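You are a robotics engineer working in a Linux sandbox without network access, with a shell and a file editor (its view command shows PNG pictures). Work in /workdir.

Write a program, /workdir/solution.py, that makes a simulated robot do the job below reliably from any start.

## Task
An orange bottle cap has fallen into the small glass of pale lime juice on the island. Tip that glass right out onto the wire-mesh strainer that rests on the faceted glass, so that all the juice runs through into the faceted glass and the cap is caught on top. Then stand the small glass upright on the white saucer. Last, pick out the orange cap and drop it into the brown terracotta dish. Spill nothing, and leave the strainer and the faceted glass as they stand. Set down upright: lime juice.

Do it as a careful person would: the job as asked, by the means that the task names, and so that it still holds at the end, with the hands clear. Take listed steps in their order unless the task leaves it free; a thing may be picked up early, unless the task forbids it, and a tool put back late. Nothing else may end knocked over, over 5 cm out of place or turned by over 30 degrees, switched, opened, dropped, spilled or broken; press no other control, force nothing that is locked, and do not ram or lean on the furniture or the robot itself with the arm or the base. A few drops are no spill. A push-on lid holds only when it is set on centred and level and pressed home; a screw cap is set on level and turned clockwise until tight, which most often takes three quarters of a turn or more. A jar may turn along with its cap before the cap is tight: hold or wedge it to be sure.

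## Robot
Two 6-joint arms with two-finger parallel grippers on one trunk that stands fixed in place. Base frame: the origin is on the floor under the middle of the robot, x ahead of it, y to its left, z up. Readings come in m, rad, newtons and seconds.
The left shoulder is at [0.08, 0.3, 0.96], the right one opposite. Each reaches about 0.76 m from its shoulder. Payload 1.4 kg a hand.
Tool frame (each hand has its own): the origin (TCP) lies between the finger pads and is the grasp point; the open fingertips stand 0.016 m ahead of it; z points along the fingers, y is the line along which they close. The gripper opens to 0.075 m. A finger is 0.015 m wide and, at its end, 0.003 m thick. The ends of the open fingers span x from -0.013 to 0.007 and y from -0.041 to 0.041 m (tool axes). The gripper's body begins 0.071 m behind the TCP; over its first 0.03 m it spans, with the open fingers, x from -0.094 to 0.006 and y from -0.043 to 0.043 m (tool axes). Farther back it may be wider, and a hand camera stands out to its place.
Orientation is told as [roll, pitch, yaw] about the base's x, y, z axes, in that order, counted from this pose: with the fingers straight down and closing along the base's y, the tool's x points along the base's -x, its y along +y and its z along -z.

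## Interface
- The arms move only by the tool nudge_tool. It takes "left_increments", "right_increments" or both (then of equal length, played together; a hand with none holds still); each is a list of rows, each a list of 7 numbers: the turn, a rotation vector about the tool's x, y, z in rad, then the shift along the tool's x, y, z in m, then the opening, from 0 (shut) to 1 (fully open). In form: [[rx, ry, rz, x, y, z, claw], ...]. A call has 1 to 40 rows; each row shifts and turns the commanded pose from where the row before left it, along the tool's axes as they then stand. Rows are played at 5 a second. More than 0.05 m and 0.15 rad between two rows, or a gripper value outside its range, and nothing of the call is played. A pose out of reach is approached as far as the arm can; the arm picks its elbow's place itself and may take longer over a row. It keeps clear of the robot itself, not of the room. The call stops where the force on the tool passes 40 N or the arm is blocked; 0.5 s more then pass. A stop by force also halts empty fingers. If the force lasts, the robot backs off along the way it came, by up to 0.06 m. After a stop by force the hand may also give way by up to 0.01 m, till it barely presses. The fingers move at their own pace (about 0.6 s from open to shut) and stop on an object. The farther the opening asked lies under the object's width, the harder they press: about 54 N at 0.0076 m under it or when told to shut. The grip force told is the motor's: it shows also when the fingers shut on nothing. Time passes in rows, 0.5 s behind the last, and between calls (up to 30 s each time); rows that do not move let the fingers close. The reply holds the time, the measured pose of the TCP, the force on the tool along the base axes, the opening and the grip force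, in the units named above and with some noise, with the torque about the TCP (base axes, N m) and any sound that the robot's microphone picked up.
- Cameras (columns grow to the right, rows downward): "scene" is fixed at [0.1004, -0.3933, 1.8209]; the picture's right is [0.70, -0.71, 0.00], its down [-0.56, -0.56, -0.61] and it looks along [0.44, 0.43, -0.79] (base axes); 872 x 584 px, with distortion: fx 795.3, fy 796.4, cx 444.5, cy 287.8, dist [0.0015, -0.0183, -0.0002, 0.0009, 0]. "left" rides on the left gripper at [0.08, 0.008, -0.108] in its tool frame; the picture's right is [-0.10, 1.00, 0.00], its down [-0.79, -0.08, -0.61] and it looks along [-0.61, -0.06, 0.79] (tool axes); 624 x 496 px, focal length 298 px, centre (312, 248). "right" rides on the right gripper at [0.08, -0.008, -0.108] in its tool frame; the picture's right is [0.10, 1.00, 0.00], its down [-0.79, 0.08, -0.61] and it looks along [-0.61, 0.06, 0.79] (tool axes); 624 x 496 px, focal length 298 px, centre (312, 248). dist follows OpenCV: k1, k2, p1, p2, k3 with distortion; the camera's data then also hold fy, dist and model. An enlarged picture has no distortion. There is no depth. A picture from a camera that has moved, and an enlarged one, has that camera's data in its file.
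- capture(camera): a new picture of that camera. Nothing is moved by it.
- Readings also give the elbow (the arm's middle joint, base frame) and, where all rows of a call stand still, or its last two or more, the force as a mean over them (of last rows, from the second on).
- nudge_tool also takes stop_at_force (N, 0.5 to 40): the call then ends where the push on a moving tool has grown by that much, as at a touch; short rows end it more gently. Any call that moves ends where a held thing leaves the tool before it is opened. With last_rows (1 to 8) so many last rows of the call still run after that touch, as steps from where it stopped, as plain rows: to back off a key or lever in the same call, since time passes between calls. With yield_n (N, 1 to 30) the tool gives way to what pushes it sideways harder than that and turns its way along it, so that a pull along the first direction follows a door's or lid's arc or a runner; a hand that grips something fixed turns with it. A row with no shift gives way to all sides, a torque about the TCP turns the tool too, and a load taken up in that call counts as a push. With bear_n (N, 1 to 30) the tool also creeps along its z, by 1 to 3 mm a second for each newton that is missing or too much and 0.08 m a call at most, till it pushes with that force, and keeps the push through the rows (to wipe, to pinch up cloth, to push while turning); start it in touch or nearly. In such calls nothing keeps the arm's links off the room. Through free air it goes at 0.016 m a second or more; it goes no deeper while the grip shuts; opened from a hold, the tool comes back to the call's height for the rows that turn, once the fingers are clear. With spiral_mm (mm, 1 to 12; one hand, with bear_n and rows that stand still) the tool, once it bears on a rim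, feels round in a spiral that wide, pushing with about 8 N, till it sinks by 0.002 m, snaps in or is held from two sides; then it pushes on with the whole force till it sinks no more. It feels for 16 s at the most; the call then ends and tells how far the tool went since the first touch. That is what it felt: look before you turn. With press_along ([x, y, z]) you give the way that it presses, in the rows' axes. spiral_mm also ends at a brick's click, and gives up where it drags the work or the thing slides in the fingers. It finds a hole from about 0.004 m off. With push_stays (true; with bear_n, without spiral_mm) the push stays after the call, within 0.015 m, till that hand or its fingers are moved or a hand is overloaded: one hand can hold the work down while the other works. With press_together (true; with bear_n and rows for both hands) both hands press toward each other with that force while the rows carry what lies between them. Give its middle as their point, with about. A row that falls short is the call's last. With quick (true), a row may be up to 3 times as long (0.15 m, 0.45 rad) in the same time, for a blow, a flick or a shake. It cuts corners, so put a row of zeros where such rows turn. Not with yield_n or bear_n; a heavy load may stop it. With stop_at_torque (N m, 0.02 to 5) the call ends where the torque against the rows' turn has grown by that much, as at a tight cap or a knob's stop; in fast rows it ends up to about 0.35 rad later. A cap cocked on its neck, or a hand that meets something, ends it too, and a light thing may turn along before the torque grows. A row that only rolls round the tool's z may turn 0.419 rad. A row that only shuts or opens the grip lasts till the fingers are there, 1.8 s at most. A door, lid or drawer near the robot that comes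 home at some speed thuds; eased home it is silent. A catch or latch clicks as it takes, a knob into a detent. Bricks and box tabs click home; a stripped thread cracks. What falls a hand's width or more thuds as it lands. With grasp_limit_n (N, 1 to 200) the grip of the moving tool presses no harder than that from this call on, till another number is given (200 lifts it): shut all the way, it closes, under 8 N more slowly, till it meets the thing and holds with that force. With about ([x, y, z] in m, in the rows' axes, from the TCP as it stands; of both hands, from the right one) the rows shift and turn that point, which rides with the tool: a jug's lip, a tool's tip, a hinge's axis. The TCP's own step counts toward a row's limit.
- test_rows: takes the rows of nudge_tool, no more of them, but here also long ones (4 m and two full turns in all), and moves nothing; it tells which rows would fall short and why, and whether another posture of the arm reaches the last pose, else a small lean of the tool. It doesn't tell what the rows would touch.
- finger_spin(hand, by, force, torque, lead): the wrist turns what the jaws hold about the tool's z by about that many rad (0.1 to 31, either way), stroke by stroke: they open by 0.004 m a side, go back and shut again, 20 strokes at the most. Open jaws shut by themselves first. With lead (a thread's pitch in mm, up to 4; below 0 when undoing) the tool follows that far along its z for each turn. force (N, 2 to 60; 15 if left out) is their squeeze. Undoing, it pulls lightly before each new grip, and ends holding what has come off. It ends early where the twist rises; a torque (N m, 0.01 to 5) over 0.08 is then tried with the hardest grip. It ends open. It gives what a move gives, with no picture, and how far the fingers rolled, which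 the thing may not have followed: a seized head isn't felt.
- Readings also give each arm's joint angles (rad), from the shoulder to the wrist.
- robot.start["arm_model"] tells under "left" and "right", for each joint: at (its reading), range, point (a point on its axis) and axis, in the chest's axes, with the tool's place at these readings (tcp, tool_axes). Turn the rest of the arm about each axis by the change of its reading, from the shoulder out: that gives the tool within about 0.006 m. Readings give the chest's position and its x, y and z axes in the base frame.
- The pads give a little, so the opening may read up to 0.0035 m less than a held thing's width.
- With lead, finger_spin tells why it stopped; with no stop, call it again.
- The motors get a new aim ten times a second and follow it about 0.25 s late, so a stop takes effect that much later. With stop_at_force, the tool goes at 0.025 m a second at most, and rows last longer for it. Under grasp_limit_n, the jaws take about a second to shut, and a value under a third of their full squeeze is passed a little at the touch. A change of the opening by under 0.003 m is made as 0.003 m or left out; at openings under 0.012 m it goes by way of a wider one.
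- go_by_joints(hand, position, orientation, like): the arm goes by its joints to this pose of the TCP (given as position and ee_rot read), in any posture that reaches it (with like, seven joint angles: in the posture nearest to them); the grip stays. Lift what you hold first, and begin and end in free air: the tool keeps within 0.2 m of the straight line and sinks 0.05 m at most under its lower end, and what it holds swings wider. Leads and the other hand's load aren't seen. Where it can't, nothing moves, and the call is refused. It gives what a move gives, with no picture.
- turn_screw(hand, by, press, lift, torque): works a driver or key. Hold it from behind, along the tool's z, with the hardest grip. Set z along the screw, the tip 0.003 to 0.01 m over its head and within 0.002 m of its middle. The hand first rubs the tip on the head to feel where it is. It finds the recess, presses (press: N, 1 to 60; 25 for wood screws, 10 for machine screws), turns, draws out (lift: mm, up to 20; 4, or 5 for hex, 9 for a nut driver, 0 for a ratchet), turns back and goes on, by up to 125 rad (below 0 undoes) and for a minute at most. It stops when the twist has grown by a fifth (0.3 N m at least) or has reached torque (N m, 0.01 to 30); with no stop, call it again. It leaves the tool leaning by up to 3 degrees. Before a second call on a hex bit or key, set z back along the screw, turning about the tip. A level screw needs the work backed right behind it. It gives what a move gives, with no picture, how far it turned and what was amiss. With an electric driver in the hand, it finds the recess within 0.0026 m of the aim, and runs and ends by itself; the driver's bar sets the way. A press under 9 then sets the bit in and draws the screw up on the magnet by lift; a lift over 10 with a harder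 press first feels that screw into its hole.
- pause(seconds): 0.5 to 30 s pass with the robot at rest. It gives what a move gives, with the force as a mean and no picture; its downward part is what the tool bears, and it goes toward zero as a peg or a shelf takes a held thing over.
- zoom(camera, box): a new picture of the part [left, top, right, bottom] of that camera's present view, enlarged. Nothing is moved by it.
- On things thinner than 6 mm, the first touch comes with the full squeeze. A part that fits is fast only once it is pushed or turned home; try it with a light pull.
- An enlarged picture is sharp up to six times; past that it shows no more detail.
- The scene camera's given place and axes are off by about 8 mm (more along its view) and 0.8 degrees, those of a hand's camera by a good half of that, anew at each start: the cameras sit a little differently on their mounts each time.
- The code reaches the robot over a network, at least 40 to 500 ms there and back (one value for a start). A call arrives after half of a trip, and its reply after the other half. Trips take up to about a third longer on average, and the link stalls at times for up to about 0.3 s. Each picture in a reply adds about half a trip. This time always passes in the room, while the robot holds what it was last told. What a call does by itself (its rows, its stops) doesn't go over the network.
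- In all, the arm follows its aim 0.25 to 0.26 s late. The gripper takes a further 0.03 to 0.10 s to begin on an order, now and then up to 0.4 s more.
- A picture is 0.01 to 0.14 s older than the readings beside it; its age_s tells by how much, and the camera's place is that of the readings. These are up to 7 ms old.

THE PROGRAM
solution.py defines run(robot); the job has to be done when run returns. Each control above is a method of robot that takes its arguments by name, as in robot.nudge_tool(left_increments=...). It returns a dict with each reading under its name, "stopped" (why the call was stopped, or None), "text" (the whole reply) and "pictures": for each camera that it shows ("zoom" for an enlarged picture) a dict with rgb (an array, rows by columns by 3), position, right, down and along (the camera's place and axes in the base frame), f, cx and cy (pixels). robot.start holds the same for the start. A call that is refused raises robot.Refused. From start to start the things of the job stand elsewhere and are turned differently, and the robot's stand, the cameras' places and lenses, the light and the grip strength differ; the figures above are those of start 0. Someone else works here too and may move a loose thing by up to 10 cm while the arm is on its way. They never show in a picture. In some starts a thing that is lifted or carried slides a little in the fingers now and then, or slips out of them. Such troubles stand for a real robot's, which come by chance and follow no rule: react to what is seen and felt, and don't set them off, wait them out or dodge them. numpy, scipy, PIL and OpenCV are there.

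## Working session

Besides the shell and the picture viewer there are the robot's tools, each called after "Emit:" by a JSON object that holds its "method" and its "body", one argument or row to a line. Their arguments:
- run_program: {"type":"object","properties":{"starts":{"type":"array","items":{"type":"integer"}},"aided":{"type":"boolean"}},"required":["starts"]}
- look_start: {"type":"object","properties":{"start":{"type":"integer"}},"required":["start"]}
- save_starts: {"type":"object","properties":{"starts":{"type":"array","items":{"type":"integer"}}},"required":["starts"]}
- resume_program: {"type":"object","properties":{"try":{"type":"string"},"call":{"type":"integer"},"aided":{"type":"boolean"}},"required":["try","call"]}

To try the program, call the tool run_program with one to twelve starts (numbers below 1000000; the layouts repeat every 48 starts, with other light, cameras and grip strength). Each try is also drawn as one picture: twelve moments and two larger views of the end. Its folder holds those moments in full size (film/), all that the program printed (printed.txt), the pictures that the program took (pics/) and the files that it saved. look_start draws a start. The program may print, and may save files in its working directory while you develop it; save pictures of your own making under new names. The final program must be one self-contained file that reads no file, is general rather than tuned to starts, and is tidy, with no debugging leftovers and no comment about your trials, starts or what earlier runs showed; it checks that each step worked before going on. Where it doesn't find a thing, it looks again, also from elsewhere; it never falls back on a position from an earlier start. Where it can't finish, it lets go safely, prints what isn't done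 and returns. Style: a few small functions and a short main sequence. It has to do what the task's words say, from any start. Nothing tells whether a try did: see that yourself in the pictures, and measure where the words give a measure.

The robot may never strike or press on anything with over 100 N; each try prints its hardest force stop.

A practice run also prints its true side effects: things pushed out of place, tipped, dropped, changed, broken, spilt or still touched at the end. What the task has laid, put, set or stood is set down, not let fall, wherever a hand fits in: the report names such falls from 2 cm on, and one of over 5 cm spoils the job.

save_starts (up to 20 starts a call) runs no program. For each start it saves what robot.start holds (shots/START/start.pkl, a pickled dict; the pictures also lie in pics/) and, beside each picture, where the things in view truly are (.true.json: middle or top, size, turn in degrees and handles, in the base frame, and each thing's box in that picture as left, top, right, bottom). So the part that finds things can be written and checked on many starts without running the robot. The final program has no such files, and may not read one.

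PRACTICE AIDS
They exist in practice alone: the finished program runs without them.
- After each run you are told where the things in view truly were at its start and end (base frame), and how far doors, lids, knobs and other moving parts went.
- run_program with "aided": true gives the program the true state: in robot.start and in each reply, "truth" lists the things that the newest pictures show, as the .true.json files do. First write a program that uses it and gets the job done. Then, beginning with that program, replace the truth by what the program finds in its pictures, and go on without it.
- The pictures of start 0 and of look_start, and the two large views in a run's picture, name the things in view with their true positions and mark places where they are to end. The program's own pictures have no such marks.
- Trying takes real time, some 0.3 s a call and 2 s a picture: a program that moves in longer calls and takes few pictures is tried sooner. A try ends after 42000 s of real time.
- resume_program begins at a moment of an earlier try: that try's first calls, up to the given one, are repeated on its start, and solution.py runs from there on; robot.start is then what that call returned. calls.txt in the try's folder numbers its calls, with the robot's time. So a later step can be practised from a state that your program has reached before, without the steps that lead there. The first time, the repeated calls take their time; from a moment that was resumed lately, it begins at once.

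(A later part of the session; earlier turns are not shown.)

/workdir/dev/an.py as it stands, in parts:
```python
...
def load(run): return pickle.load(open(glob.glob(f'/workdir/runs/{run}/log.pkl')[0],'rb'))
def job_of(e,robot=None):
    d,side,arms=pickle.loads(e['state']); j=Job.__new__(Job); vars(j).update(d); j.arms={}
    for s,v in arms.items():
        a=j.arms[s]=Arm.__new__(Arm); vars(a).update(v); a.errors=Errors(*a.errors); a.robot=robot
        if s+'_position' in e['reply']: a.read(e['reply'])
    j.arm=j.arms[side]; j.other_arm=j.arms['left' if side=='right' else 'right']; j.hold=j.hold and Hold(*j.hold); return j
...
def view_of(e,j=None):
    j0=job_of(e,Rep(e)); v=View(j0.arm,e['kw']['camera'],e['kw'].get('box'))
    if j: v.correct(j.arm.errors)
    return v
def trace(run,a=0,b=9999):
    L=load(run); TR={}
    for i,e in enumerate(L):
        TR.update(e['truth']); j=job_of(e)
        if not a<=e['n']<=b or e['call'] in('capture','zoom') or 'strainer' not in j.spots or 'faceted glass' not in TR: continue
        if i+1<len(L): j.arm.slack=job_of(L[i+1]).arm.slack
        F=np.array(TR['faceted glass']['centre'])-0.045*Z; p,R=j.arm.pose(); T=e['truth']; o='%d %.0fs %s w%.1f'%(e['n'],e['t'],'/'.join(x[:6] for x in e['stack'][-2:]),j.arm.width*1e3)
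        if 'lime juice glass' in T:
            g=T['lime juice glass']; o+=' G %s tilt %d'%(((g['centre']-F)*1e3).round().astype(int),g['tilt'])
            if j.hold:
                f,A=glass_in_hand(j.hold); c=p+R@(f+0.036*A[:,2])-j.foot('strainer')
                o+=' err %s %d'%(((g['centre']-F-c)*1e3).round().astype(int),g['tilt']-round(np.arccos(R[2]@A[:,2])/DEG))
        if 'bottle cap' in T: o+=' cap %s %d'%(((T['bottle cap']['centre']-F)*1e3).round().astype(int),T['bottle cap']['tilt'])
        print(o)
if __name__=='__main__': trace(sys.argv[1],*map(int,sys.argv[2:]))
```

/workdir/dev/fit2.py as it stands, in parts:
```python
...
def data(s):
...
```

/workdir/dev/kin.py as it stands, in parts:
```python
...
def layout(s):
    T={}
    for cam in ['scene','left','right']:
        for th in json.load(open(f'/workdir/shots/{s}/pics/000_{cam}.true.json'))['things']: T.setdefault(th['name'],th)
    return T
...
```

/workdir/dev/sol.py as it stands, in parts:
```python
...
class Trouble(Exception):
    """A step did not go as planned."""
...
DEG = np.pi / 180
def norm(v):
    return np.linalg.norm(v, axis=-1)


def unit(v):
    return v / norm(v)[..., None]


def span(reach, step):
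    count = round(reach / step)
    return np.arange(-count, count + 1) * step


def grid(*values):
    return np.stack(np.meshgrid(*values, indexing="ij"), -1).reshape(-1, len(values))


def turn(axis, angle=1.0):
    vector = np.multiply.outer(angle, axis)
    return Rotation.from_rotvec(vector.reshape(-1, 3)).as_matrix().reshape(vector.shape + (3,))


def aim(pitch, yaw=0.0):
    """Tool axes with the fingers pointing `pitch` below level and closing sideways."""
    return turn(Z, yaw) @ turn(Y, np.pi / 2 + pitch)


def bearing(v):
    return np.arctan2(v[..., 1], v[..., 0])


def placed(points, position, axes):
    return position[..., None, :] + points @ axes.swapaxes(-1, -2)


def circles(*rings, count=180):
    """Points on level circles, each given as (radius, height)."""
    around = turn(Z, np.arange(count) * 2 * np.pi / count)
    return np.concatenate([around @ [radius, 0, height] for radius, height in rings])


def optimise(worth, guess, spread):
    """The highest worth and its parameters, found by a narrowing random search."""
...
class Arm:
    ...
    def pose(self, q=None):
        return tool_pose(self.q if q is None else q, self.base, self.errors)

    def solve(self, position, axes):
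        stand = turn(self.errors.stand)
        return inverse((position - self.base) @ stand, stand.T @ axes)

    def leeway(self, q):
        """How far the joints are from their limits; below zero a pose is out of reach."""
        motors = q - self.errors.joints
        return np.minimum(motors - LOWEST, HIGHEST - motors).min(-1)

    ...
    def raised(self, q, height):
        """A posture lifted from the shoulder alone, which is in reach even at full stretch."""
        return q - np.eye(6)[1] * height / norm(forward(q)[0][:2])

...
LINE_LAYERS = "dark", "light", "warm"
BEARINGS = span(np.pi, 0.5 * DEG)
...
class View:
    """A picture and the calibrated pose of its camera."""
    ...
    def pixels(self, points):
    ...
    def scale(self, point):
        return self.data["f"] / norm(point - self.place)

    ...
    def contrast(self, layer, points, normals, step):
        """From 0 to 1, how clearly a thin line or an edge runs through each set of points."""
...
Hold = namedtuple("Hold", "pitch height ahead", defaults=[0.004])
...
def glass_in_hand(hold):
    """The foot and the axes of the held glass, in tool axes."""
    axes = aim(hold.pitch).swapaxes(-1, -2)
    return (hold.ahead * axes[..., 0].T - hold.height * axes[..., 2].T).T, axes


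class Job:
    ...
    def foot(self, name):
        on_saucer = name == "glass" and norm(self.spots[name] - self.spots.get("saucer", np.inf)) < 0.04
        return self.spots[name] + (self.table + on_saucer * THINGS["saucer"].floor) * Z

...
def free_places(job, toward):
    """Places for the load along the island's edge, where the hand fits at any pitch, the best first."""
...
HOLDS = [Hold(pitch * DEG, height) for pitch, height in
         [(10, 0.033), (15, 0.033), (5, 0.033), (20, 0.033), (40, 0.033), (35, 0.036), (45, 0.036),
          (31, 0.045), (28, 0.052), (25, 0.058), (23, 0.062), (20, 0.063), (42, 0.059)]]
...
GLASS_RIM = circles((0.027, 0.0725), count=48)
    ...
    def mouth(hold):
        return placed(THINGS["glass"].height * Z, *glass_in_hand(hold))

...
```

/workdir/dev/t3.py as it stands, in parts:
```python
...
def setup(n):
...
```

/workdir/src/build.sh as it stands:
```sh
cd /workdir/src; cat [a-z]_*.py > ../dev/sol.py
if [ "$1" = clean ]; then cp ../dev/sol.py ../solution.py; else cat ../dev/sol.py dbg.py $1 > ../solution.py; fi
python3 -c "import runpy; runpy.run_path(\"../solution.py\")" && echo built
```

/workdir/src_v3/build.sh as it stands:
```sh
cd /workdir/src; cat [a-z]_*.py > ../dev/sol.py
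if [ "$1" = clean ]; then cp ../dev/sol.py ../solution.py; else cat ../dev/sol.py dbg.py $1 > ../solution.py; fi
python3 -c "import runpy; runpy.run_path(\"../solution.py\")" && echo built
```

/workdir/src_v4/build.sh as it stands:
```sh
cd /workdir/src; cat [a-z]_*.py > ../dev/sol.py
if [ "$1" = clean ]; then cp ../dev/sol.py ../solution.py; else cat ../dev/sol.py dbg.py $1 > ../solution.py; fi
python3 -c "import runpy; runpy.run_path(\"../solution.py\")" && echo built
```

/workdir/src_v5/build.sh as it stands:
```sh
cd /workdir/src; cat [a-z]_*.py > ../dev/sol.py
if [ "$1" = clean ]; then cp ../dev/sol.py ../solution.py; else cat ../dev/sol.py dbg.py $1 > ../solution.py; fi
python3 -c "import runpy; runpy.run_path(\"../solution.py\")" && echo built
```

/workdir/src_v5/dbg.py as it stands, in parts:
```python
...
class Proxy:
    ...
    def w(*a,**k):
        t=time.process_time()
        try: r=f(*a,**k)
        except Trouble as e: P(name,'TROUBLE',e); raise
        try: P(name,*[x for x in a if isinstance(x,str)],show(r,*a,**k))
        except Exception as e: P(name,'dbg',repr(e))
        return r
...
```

View /workdir/dev/m0.jpg

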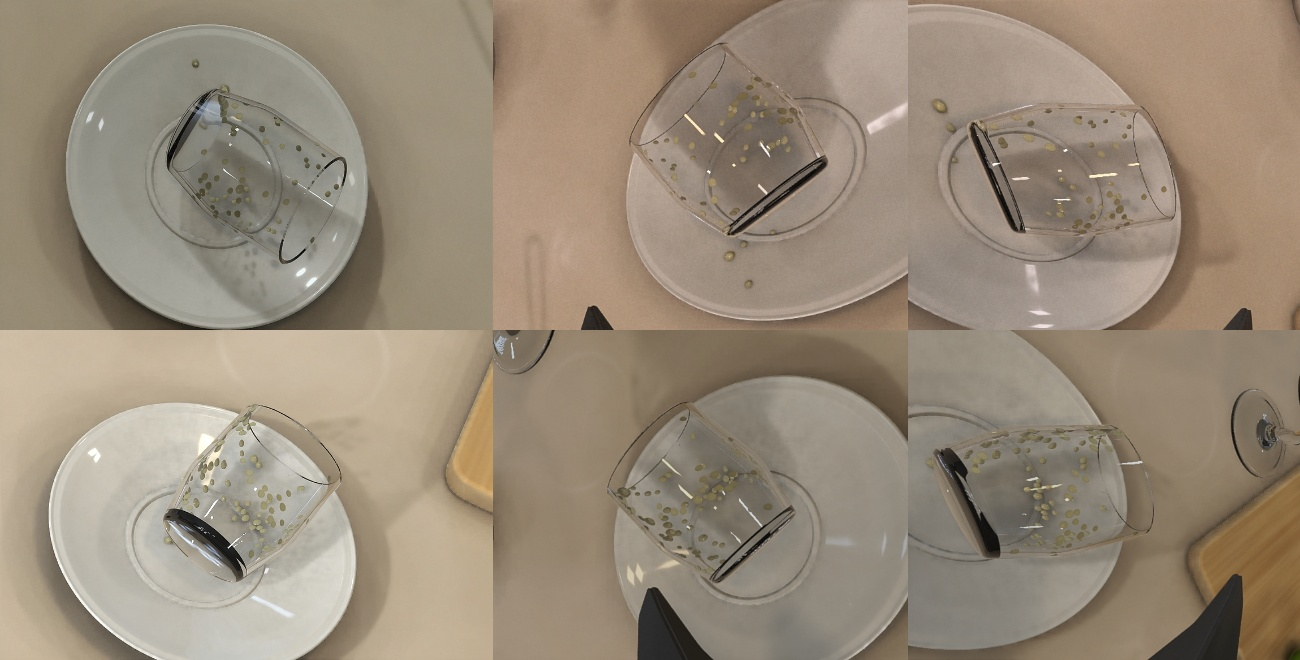

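```bash
cd /workdir/dev && cat > fall.py <<'E'
from an import *
import time
BELLY=0.031
GLASS_SIDE = np.array([(np.interp(z, [0, BELLY, 0.0725], [0.0235, 0.0293, 0.0275]), 0, z) for z in np.arange(0, 0.073, 0.006)])
GLASS_LINES = np.vstack([GLASS_SIDE, GLASS_RIM, GLASS_SIDE[::-1] * [-1, 1, 1], circles((-0.023, 0.002), count=24)]) - BELLY * Z

def lean(x):
    return turn(Z, x[..., 4]) @ turn(Y, x[..., 3])

def glass_shows(view, poses, step, layers=LINE_LAYERS):
    middle, axis = poses[:, :3], lean(poses)[..., 2]
    side = unit(np.cross(axis, middle - view.place))
    points = placed(GLASS_LINES, middle, np.stack([side, np.cross(axis, side), axis], -1))
    normals = unit(np.cross(np.gradient(points, axis=1), points - view.place))
    return sum(view.contrast(layer, points, normals, step) for layer in layers)

def draw(v,x,size=300):
    middle,axis=x[:3],lean(x)[:,2]; side=unit(np.cross(axis,middle-v.place))
    pts=v.pixels(placed(GLASS_LINES,middle,np.stack([side,np.cross(axis,side),axis],-1))); c=v.pixels(middle); k=size/(0.13*v.scale(middle))
    im=cv2.warpAffine(v.data['rgb'],np.array([[k,0,size/2-k*c[0]],[0,k,size/2-k*c[1]]]),(size,size),flags=cv2.INTER_CUBIC)
    for p in (pts-c)*k+size/2: cv2.circle(im,tuple(int(round(a)) for a in p),1,(255,0,0),-1)
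    return im

def cases():
    for r in ['021_start44','022_start44','027_start55','028_start55','028_start63','044*','045*','043_start1009']:
        L=load(r); TR={}; got=0
        for e in L:
            TR.update(e['truth'])
            if e['call']=='capture' and e['kw']['camera']=='scene' and 'lime juice glass' in e['truth'] and TR['lime juice glass']['tilt']>12:
                j=job_of(e)
                if j.hold or norm(j.arm.q-j.arm.rest)>0.3 or 'strainer' not in j.spots: continue
                g=TR['lime juice glass']; c=np.array(g['centre'])-TR['faceted glass']['centre']+0.045*Z+j.foot('strainer')
                yield r,j,view_of(e),c,g; break
if __name__=='__main__':
  ims=[]
  for r,j,v,c,g in cases():
    t=time.time(); found=[]
    attitudes=np.vstack([(0,0),grid([85*DEG],span(np.pi,10*DEG)[1:])])
    for tile in grid(span(0.16,0.08),span(0.16,0.08),[j.table+BELLY])+c*[1,1,0]+[0.013,0.02,0]:
        P_=tile+grid(span(0.04,0.003),span(0.04,0.003),[0])
        poses=np.c_[np.repeat(P_,len(attitudes),0),np.tile(attitudes,(len(P_),1))]
        s=glass_shows(v,poses,0.002,['dark']); x=poses[s.argmax()]
        s2,x2=optimise(lambda x:glass_shows(v,x,0.0007),x,[0.002,0.002,0.0005,0.08,0.08])
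        found.append((s2,s.max(),x2))
    found.sort(key=lambda f:-f[0])
    print(r,g['tilt'],'%.0fs'%(time.time()-t),' | '.join('%.2f %.2f d%.0f t%.0f'%(a,b,norm((x[:3]-c)[:2])*1e3,x[3]/DEG) for a,b,x in found[:4]))
    ims.append(draw(v,min(found,key=lambda f:norm(f[2][:3]-c))[2]))
  ims+=[0*ims[0]]*(-len(ims)%4)
  cv2.imwrite('m0.jpg',np.vstack([np.hstack(ims[i:i+4]) for i in range(0,len(ims),4)])[...,::-1])
E
python3 fall.py
```

```text
021_start44 92 36s 0.28 0.04 d193 t51 | 0.18 0.14 d226 t86 | 0.17 0.06 d195 t86 | 0.16 0.11 d186 t85
022_start44 92 36s 0.21 0.06 d15 t100 | 0.20 0.11 d196 t74 | 0.20 0.12 d156 t103 | 0.19 0.11 d111 t86
027_start55 92 36s 0.30 0.17 d13 t87 | 0.27 0.04 d201 t62 | 0.26 0.10 d76 t93 | 0.25 0.09 d77 t93
028_start55 92 36s 0.33 0.05 d277 t52 | 0.30 0.13 d225 t80 | 0.21 0.21 d72 t84 | 0.18 0.10 d186 t77
028_start63 92 36s 0.32 0.09 d143 t70 | 0.30 0.19 d219 t89 | 0.25 0.11 d245 t81 | 0.20 0.12 d219 t80
044* 78 35s 0.27 0.22 d11 t84 | 0.27 0.16 d10 t84 | 0.18 0.09 d65 t81 | 0.16 0.05 d213 t68
045* 77 36s 0.22 0.10 d67 t84 | 0.22 0.15 d190 t85 | 0.21 0.11 d140 t85 | 0.20 0.09 d68 t95
043_start1009 16 39s 0.44 0.17 d5 t15 | 0.34 0.19 d73 t77 | 0.31 0.13 d75 t77 | 0.21 0.09 d74 t96
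```

View /workdir/dev/m0.jpg

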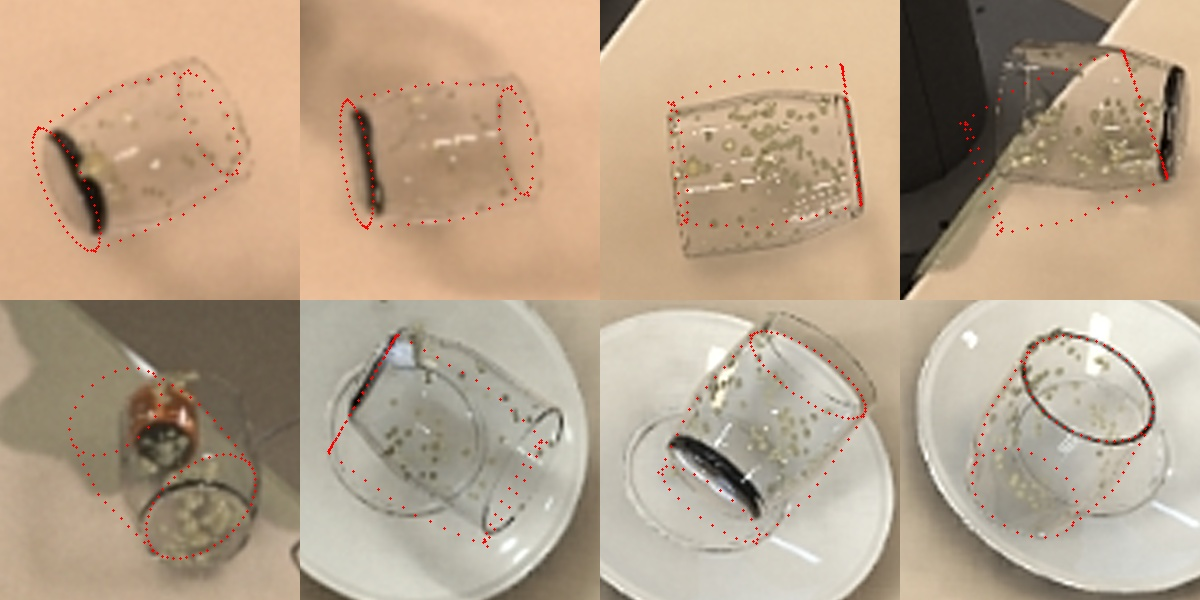

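```bash
cd /workdir/dev && cat > fall2.py <<'E'
from fall import *
def detail(view):
    image=view.layers['light']
    return abs(cv2.GaussianBlur(image,(0,0),0.8)-cv2.GaussianBlur(image,(0,0),2))
for r,j,v,c,g in cases():
    L=load({'044*':'043_start1000','045*':'043_start1009'}.get(r,r)); old=None
    for e in L:
        if e['call']=='capture' and e['kw']['camera']=='scene':
            jj=job_of(e); t=e['truth'].get('lime juice glass')
            if t and t['tilt']>12 and not jj.hold: break
            if not jj.hold and norm(jj.arm.q-jj.arm.rest)<0.3: old=view_of(e)
    new=np.clip(detail(v)-2*cv2.dilate(detail(old),None),0,0.3)
    new=cv2.GaussianBlur(new,(0,0),0.02*v.scale(c))
    pts=c*[1,1,0]+grid(span(0.25,0.004),span(0.25,0.004),[j.table+BELLY])
    s=cv2.remap(new,v.pixels(pts)[None],None,cv2.INTER_LINEAR)[0]; b=pts[s.argmax()]
    print(r,'peak %.4f at %s other %.4f'%(s.max(),(b-c)[:2]*1e3,s[norm(pts-c)>0.08].max()))
E
python3 fall2.py
```

```text
021_start44 peak 0.1057 at [-24.   4.] other 0.0064
022_start44 peak 0.0708 at [-24.  12.] other 0.0067
027_start55 peak 0.1104 at [-4.  8.] other 0.0080
028_start55 peak 0.0611 at [  4. -12.] other 0.0140
028_start63 peak 0.0449 at [  4. -12.] other 0.0202
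044* peak 0.0488 at [28. 20.] other 0.0052
045* peak 0.0483 at [-28.   0.] other 0.0049
043_start1009 peak 0.0254 at [ 28. -16.] other 0.0096
```

```bash
cd /workdir/dev && cat > fall3.py <<'E'
from fall import *
EPS=0.02
def grain(view, point, blur):
    scale = view.scale(point)
    down, right = np.gradient(cv2.GaussianBlur(view.layers["light"], (0, 0), 0.0004 * scale), 1000 / scale)
    field = np.dstack([down**2 - right**2, -2 * down * right]) / (down**2 + right**2 + EPS)[..., None]
    return cv2.GaussianBlur(field, (0, 0), blur * scale)

def fit_glass(job, views, guess):
    def worth(x):
        middle, axis, total = x[:, :3], lean(x)[..., 2], 0
        for view, field in zip(views, fields):
            side = unit(np.cross(axis, middle - view.place))
            pixels = view.pixels(placed(GLASS_LINES, middle, np.stack([side, np.cross(axis, side), axis], -1)))
            angle = 2 * bearing(np.gradient(pixels, axis=1))
            seen = cv2.remap(field, pixels, None, cv2.INTER_LINEAR)
            total += (seen[..., 0] * np.cos(angle) + seen[..., 1] * np.sin(angle)).mean(1)
        return total / len(views)
    fields = [grain(view, guess, 0.002) for view in views]
    starts=[]
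    for attitude in [(0, 0), *grid([85 * DEG], BEARINGS[::20])]:
        poses = np.r_[guess, attitude] + grid(span(0.04, 0.003), span(0.04, 0.003), [-0.002, 0.005], [0], [0])
        starts.append(poses[worth(poses).argmax()])
    starts=np.array(starts)
    starts = [optimise(worth, x, [0.003, 0.003, 0.002, 0.15, 0.15])[1] for x in starts[np.argsort(-worth(starts))[:6]]]
    fields = [grain(view, guess, 0.0006) for view in views]
    return sorted((optimise(worth, x, [0.002, 0.002, 0.001, 0.05, 0.05]) for x in starts),key=lambda f:-f[0])
if __name__=='__main__':
  rows=[]
  for r in ['044*','045*']:
    L=load(r); Zs=[e for e in L if e['call']=='zoom']; j=job_of(Zs[0]); V=[view_of(Zs[i]) for i in (0,2,3)]; TR={}
    for e in L: TR.update(e['truth'])
    g=TR['lime juice glass']; c=np.array(g['centre'])-TR['faceted glass']['centre']+0.045*Z+j.foot('strainer')
    for EPS in (0.002,0.05,0.01):
      for VV in (V[:1],V):
        t=time.time(); F=fit_glass(j,VV,np.r_[c[:2]+[0.02,-0.01],j.table+BELLY])
        print(r,EPS,len(VV),'%.0fs'%(time.time()-t),' | '.join('%.2f %s t%.0f y%.0f'%(a,((x[:3]+0.005*lean(x)[:,2]-c)*1e3).round(),x[3]/DEG,x[4]/DEG) for a,x in (F[0],F[-1])))
    rows.append(np.hstack([draw(v,F[0][1]) for v in V]))
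  cv2.imwrite('m0.jpg',np.vstack(rows)[...,::-1])
E
python3 fall3.py
```

```text
044* 0.002 1 1s 0.48 [ -8. -19.  17.] t9 y8 | 0.38 [21. -7. 14.] t84 y18
044* 0.002 3 4s 0.47 [ 1. -2. -6.] t79 y-9 | 0.30 [ -9. -15. -10.] t82 y159
044* 0.05 1 2s 0.38 [ -8. -18.  16.] t8 y9 | 0.29 [  5. -35.  -9.] t103 y-59
044* 0.05 3 5s 0.39 [ 1. -2. -6.] t79 y-9 | 0.23 [ -5. -11. -17.] t82 y176
044* 0.01 1 2s 0.45 [ -8. -19.  18.] t9 y8 | 0.33 [23.  0. -3.] t89 y4
044* 0.01 3 7s 0.45 [ 2. -2. -6.] t79 y-9 | 0.27 [ -8. -14. -11.] t82 y160
045* 0.002 1 2s 0.61 [ 13.  -1. -11.] t56 y-15 | 0.42 [-4.  2. -8.] t-7 y42
045* 0.002 3 6s 0.51 [1. 0. 1.] t67 y-14 | 0.31 [-1. -9. -9.] t86 y82
045* 0.05 1 2s 0.43 [ 3. -1.  4.] t56 y-16 | 0.35 [-21.   5.   5.] t83 y168
045* 0.05 3 5s 0.37 [ 2.  2. -1.] t68 y-15 | 0.22 [-7. 10.  5.] t95 y-99
045* 0.01 1 2s 0.54 [10. -1. -7.] t56 y-15 | 0.41 [ 2.  1. -8.] t111 y-7
045* 0.01 3 5s 0.45 [1. 0. 1.] t67 y-14 | 0.27 [-4. 10.  3.] t100 y-100
```

View /workdir/dev/m0.jpg

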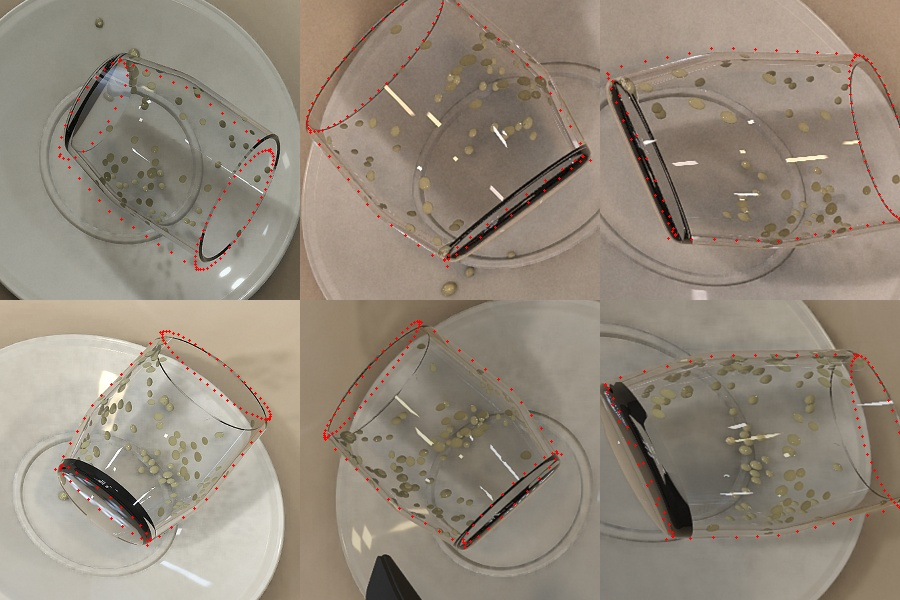

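```bash
cd /workdir/dev && cat > fall4.py <<'E'
import fall3
from fall3 import *
D=[]
for r in ['044*','045*']:
    L=load(r); Zs=[e for e in L if e['call']=='zoom']; j=job_of(Zs[0]); V=[view_of(Zs[i]) for i in (0,2,3)]; TR={}
    for e in L: TR.update(e['truth'])
    g=TR['lime juice glass']; c=np.array(g['centre'])-TR['faceted glass']['centre']+0.045*Z+j.foot('strainer'); D.append((j,V,c))
fall3.EPS=0.005
for fr,fz,dr in [(0.023,0.0,0),(0.023,0.006,0),(0.021,0.006,0),(0.023,0.006,-0.001),(0.022,0.004,-0.001),(0.022,0.0,-0.001)]:
    S=GLASS_SIDE+[dr,0,0]
    fall3.GLASS_LINES=np.vstack([S, GLASS_RIM, S[::-1] * [-1, 1, 1], circles((-fr, fz), count=24)]) - BELLY * Z
    o=''
    for j,V,c in D:
        a,x=fit_glass(j,V,np.r_[c[:2]+[0.02,-0.01],j.table+BELLY])[0]
        o+=' | %.3f %s t%.0f y%.0f'%(a,((x[:3]+0.005*lean(x)[:,2]-c)*1e3).round(),x[3]/DEG,x[4]/DEG)
    print(fr,fz,dr,o)
E
python3 fall4.py; sed -n 1,40p dry.py
```

```text
0.023 0.0 0  | 0.465 [  4.  -2. -11.] t79 y-9 | 0.481 [ 3.  1. -2.] t67 y-14
0.023 0.006 0  | 0.430 [ 1. -2. -6.] t78 y-8 | 0.455 [ 0.  2. -2.] t77 y-13
0.021 0.006 0  | 0.445 [ 1. -2. -6.] t78 y-9 | 0.478 [-0.  2. -1.] t78 y-14
0.023 0.006 -0.001  | 0.425 [ 1. -2. -7.] t78 y-8 | 0.477 [-1.  1. -0.] t77 y-13
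0.022 0.004 -0.001  | 0.459 [ 2. -2. -7.] t79 y-8 | 0.464 [-1.  1.  2.] t70 y-13
0.022 0.0 -0.001  | 0.484 [  3.  -3. -10.] t79 y-8 | 0.493 [ 3.  1. -1.] t66 y-14
# dry run of the motion logic with perfect arms and no pictures
from t3 import *
import sol,traceback
def one(n):
    j=setup(n); t=time.time(); log=[]
    def play(s,w,speed=1):
        if j.hold and speed==0.35 and len(w)==2: log.append('/'.join('%d'%((s.pose(q)[0][2]-j.table-j.hold.height)*1e3) for q in [s.q,*w]))
        s.motors=s.motors+w[-1]-s.q
    Arm.play=play; sol.calibrate=lambda j:setattr(j.arm,'motors',j.arm.rest.copy()); sol.cap_near=lambda *a:1
    k=[0]
    def gauge(j): k[0]+=1; return j.hold._replace(height=j.hold.height+0.01*(k[0]==1))
    sol.gauge_hold=gauge
    def grip(s,o,f=0): s.opening=o; s.width=o or (0.057 if f==GLASS_FORCE else 0.023)
    Arm.grip=grip
    def tg(j,h): log.append('%s%d'%(j.arm.side[0].upper(),round(h.pitch/DEG))); take_glass(j,h)
    sol.take_glass=tg
    def lg(j): log.append('(%d)'%(norm(j.arm.pose()[0]-j.arm.pose(j.pickup[-1])[0])*100)); lift_glass(j)
    sol.lift_glass=lg
    try:
        strain_juice(j); log.append('|')
        try: stand_on_saucer(j)
        except Trouble as e: log.append(str(e))
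    except Trouble as e: log.append('TROUBLE '+str(e))
    return '%d '%n+' '.join(log)
if __name__=='__main__':
    with Pool(2) as p: print(*p.map(one,[*map(int,sys.argv[1:])] or sorted({tuple(np.round(layout(n)['faceted glass']['centre'][:2],2)):n for n in sorted(map(int,__import__('os').listdir('../shots')))[::-1]}.values())),sep="\n")
```

```bash
cd /workdir/src && cat > h_fallen.py <<'E'
# ------------------------------------------------------------------ a fallen glass

BELLY = 0.031  # the height at which the glass is widest
GLASS_SIDE = np.array([(np.interp(z, [0, BELLY, 0.0725], [0.023, 0.029, 0.027]), 0, z)
                       for z in np.linspace(0, 0.072, 13)])
GLASS_LINES = np.vstack([GLASS_SIDE, GLASS_RIM, GLASS_SIDE[::-1] * [-1, 1, 1], circles((-0.021, 0.006), count=24)])


def leaning(tilt, toward):
    return turn(Z, toward) @ turn(Y, tilt)


def spot_fallen(job):
    """Roughly where the glass has come to rest: where the scene shows new detail, or else where it fell."""
    view, fell = View(job.arm, "scene"), job.spots["glass"] + (job.table + BELLY) * Z
    before, now = (abs(cv2.GaussianBlur(image, (0, 0), 0.8) - cv2.GaussianBlur(image, (0, 0), 2))
                   for image in (job.scene.layers["light"], view.layers["light"]))
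    news = cv2.GaussianBlur(np.clip(now - 2 * cv2.dilate(before, None), 0, 0.3), (0, 0), 0.02 * view.scale(fell))
    places = fell + grid(span(0.25, 0.004), span(0.25, 0.004), [0])
    news = cv2.remap(news, view.pixels(places)[None], None, cv2.INTER_LINEAR)[0]
    return places[news.argmax()] if news.max() > 0.02 else fell


def fit_glass(views, guess):
    """The middle of the glass's belly, its tilt and the bearing of its mouth."""
    def worth(x):
        axis, scores = leaning(x[:, 3], x[:, 4])[..., 2], []
        for view, grain in zip(views, grains):
            side = unit(np.cross(axis, x[:, :3] - view.place))
            axes = np.stack([side, np.cross(axis, side), axis], -1)
            pixels = view.pixels(placed(GLASS_LINES - BELLY * Z, x[:, :3], axes))
            seen, angle = cv2.remap(grain, pixels, None, cv2.INTER_LINEAR), 2 * bearing(np.gradient(pixels, axis=1))
            scores.append(seen[..., 0] * np.cos(angle) + seen[..., 1] * np.sin(angle))
        return np.mean(scores, (0, 2))

    grains = [view.grain(guess, 0.002) for view in views]
    poses = grid(span(0.045, 0.003), span(0.045, 0.003), [-0.002, 0.005], [0], [0]) + [*guess, 0, 0]
    groups = (poses + [0, 0, 0, *attitude] for attitude in [(0, 0), *grid([85 * DEG], BEARINGS[::20])])
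    poses = np.array([group[worth(group).argmax()] for group in groups])
    poses = [optimise(worth, x, [0.003, 0.003, 0.001, 0.1, 0.1])[1] for x in poses[np.argsort(-worth(poses))[:6]]]
    grains = [view.grain(guess, 0.0006) for view in views]
    x = max((optimise(worth, x, [0.002, 0.002, 0.001, 0.05, 0.05]) for x in poses), key=lambda fit: fit[0])[1]
    return x[:3], *x[3:]


def way_down(arm, q):
    """Postures down to a given one with the glass midway between the fingers, and last a lifted one."""
    position, axes = arm.pose(np.array([arm.raised(q, height) for height in (0.08, 0.04)]))
    closing = arm.pose(q)[1][:, 1]
    return [*arm.solve(position - np.outer((position - arm.pose(q)[0]) @ closing, closing), axes), q, arm.raised(q, 0.03)]


def plan_rescue(job, middle, glass):
    """A hold across the belly of the lying glass, as like the usual one as may be, and the way to it."""
    pitch, spin, depth = grid(span(np.pi, 3 * DEG), span(np.pi, 4 * DEG), [0.004, 0.009]).T
    axes = glass @ aim(pitch, spin)
    q = job.arm.solve(middle - depth[:, None] * axes[..., 2], axes)
    reached = job.arm.leeway(q) > 0
    pitch, depth, q, axes = pitch[reached], depth[reached], q[reached], axes[reached]
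    room = job.room(q, ignore=["glass"])
    if not (room > 0).any():
        raise Trouble("the fallen glass is out of reach")
    best = np.argmax(np.minimum(room, 0.007) - 0.002 * abs(pitch - HOLDS[0].pitch) - 0.2 * depth - 0.002 * abs(axes[:, 2, 1]))
    pitch, depth = pitch[best], depth[best]
    return Hold(pitch, BELLY + depth * np.sin(pitch), depth * np.cos(pitch)), way_down(job.arm, q[best])


def plan_righting(job):
    """The way to leave the held glass so nearly upright that it stands or, failing that,
    lying near the arm with its mouth turned away, where it can be taken better."""
    arm, (foot, held) = job.arm, glass_in_hand(job.hold)
    toward, spin = grid(span(np.pi, 10 * DEG), span(np.pi, 6 * DEG)).T
    for tilt in np.array([0, 8, 16, 24, 78]) * DEG:
        axes = leaning(tilt, toward) @ turn(Z, spin) @ held.T
        for place in free_places(job, arm.base):
            q = arm.solve(place + GLASS_SIDE[0, 0] * np.sin(tilt) * Z - axes @ foot, axes)
            order = np.argsort(-np.cos(toward - bearing(place - arm.base)) + 0.1 * abs(axes[:, 2, 1]))
            q = q[order][arm.leeway(q[order]) > 0]
            if len(q):
                for posture in q[(job.room(q) > 0.006) & (job.room(q, job.hold) > -0.003)]:
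                    return way_down(arm, posture)
    return job.pickup


E
sh build.sh; cd ../dev; grep -n "def setup" -A14 t3.py; cat > fall5.py <<'E'
from t3 import *
import sol,os
def sim(j,m,tilt,yaw):
    o=''
    for k in range(3):
        j.hold=None; j.spots['glass']=m*[1,1,0]
        try: h,way=plan_rescue(j,m,leaning(tilt,yaw))
        except (Trouble,ValueError): return o+'x'
        del j.spots['glass']; j.hold,j.pickup=h,way; w=plan_righting(j)
        if w is way: return o+'N'
        p,R=j.arm.pose(w[-2]); f,A=glass_in_hand(h); a=R@A[:,2]; m=p+R@f+BELLY*a; tilt=np.arccos(min(a[2],1)); yaw=bearing(a)
        if min(j.arm.leeway(np.array(w)).min(),j.arm.leeway(np.array(way)).min())<-0.05: o+='!'
        if tilt<0.5: return o+'U%d'%round(tilt/DEG)
        o+='l'
    return o
def one(n):
    j=setup(n); s=j.foot('saucer'); d=unit(s-j.foot('glass')); b=bearing(d); o='%d %.2f '%(n,norm((s-j.arm.base)[:2]))
    o+=' '.join(sim(j,s+0.012*turn(Z,a)@d+0.036*Z,78*DEG,b+a) for a in (-0.5,0,0.5))+' | '
    o+=' '.join(sim(j,s-0.13*d+0.03*Z,78*DEG,a) for a in np.arange(8)*np.pi/4)
    return o
if __name__=='__main__':
    with Pool(2) as p: print(*p.map(one,[*map(int,sys.argv[1:])] or sorted({tuple(np.round(layout(n)['faceted glass']['centre'][:2],2)):n for n in sorted(map(int,os.listdir('../shots')))[::-1]}.values())[::2]),sep="\n")
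E
time python3 fall5.py
```

```text
built
14:def setup(n):
15-    L=layout(n); j=Job(Fake(n)); j.arms={'left':j.other_arm,'right':j.arm}; j.table=L['faceted glass']['foot_top_z'][0]
16-    for a,b in dict(glass='lime juice glass',strainer='faceted glass',saucer='salt saucer',dish='terracotta dish').items(): j.spots[a]=np.r_[L[b].get('centre',L[b].get('top'))[:2],0]
17-    j.handle=(L.get('tea strainer',{'yaw':140})['yaw']+180)*DEG
18-    ax=[t['axis'] for t in L.values() if t.get('moves')=='slides' and 'island' in t['name']]
19-    inward=unit(np.array(ax[0]))*np.sign(ax[0][0]) if ax else X
20-    if n==44: inward=turn(Z,-38*DEG)[:,0]
21-    else: inward=turn(Z,(L['lime juice glass']['yaw']+90)*DEG)[:,0]
22-    j.edge=j.spots['glass']@inward-0.09,inward; j.arm.motors=j.arm.rest.copy(); return j
23-def one(n):
24-    j=setup(n); t=time.time(); o='%2d'%n; b=bearing(j.spots['strainer']-BASES['right'])
25-    for j.arm in list(j.arms.values())[::-1]:
26-        j.spots['glass']=setup(n).spots['glass']
27-        o+=' | %s pour %2d'%(j.arm.side[0],pour_rank(j)); j.spots['glass']=j.spots['saucer']
28-        for a in (90,45,0):
0 0.62 lU0 lU0 lU0 | U0 U0 U0 U0 U0 U0 U0 U0
2 0.65 lU0 lU0 lU0 | U8 U8 U0 U0 U0 U0 U0 U0
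4 0.55 lU0 U24 U16 | U0 U0 U0 U0 U0 U0 U0 U0
6 0.66 x lU8 lU8 | U24 lU8 U0 U0 U0 U0 U0 U16
8 0.65 lU0 lU0 lU0 | U8 U0 U0 U0 U0 U0 U0 U0
10 0.69 x lU16 x | U24 lU16 U0 U0 U0 U0 U0 U8
12 0.62 lU0 lU0 lU0 | U0 U0 U0 U0 U0 U0 U0 U0
14 0.57 lU0 U24 U24 | U0 U0 U0 U0 U0 U0 U0 U0
16 0.59 lU0 lU0 lU0 | U0 U0 U0 U16 U0 U0 U0 U0
18 0.64 lU8 lU8 lU8 | U8 U0 U0 U0 U0 U0 U0 U8
20 0.63 lU0 lU0 lU0 | U8 U0 U0 U0 U0 U0 U0 U0
22 0.59 lU0 lU0 lU0 | U0 U0 U0 U0 U0 U0 U0 U0
24 0.65 lU8 lU8 lU8 | U8 U8 U0 U0 U8 U0 U0 U0
26 0.67 x x lU8 | U24 lU8 U0 U0 U0 U0 U0 U16
28 0.64 x x lU16 | U24 U24 U16 U0 U0 U0 U0 U8
30 0.59 lU0 lU0 lU0 | U0 U0 U0 U0 U0 U0 U0 U0
32 0.64 lU8 lU8 x | U8 U8 U0 U0 U0 U0 U0 U0
34 0.62 lU0 lU0 lU0 | U0 U8 U0 U0 U0 U0 U0 U0
36 0.57 lU0 U24 lU0 | U0 U0 U0 U0 U0 U0 U0 U0
38 0.65 x lU8 lU8 | U24 U16 U0 U0 U0 U0 U0 U8
40 0.61 x lU0 lU0 | U8 U8 U0 U0 U8 U0 U0 U0
42 0.64 x lU8 lU8 | U16 !U16 U0 U0 U8 U0 U0 U0
44 0.49 lU0 U16 U8 | U0 U0 U0 U0 U0 U0 U0 U0
46 0.72 x x x | lll lll U24 U0 U8 U8 U0 lll
71 0.73 x x x | lU24 lU24 lU24 U0 U0 U0 U0 lU24
102 0.67 x lU8 lU8 | U24 U8 U0 U0 U0 U0 U0 U8
111 0.57 !lU0 lU0 U24 | U0 U0 U8 U8 U0 U0 U0 U0
120 0.63 lU8 lU8 lU8 | U8 U0 U0 U0 U8 U0 U0 U0
124 0.65 x x lU16 | lU24 lU24 U24 U0 U0 U0 U0 U24
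128 0.60 lU0 lU0 lU0 | U0 U0 U0 U0 U0 U0 U0 U0
135 0.57 lU0 U24 lU0 | U0 U0 U0 U0 U0 U0 U0 U0
142 0.68 x lU16 lU16 | U16 U24 U0 U0 U0 U0 U0 U8
150 0.58 lU0 lU0 lU0 | U0 U0 U0 U0 U0 U0 U0 U0
173 0.68 x lU8 lU8 | U24 U24 U8 U0 U0 U0 U0 U8
real	0m50.883s
user	1m28.257s
sys	0m3.497s
```

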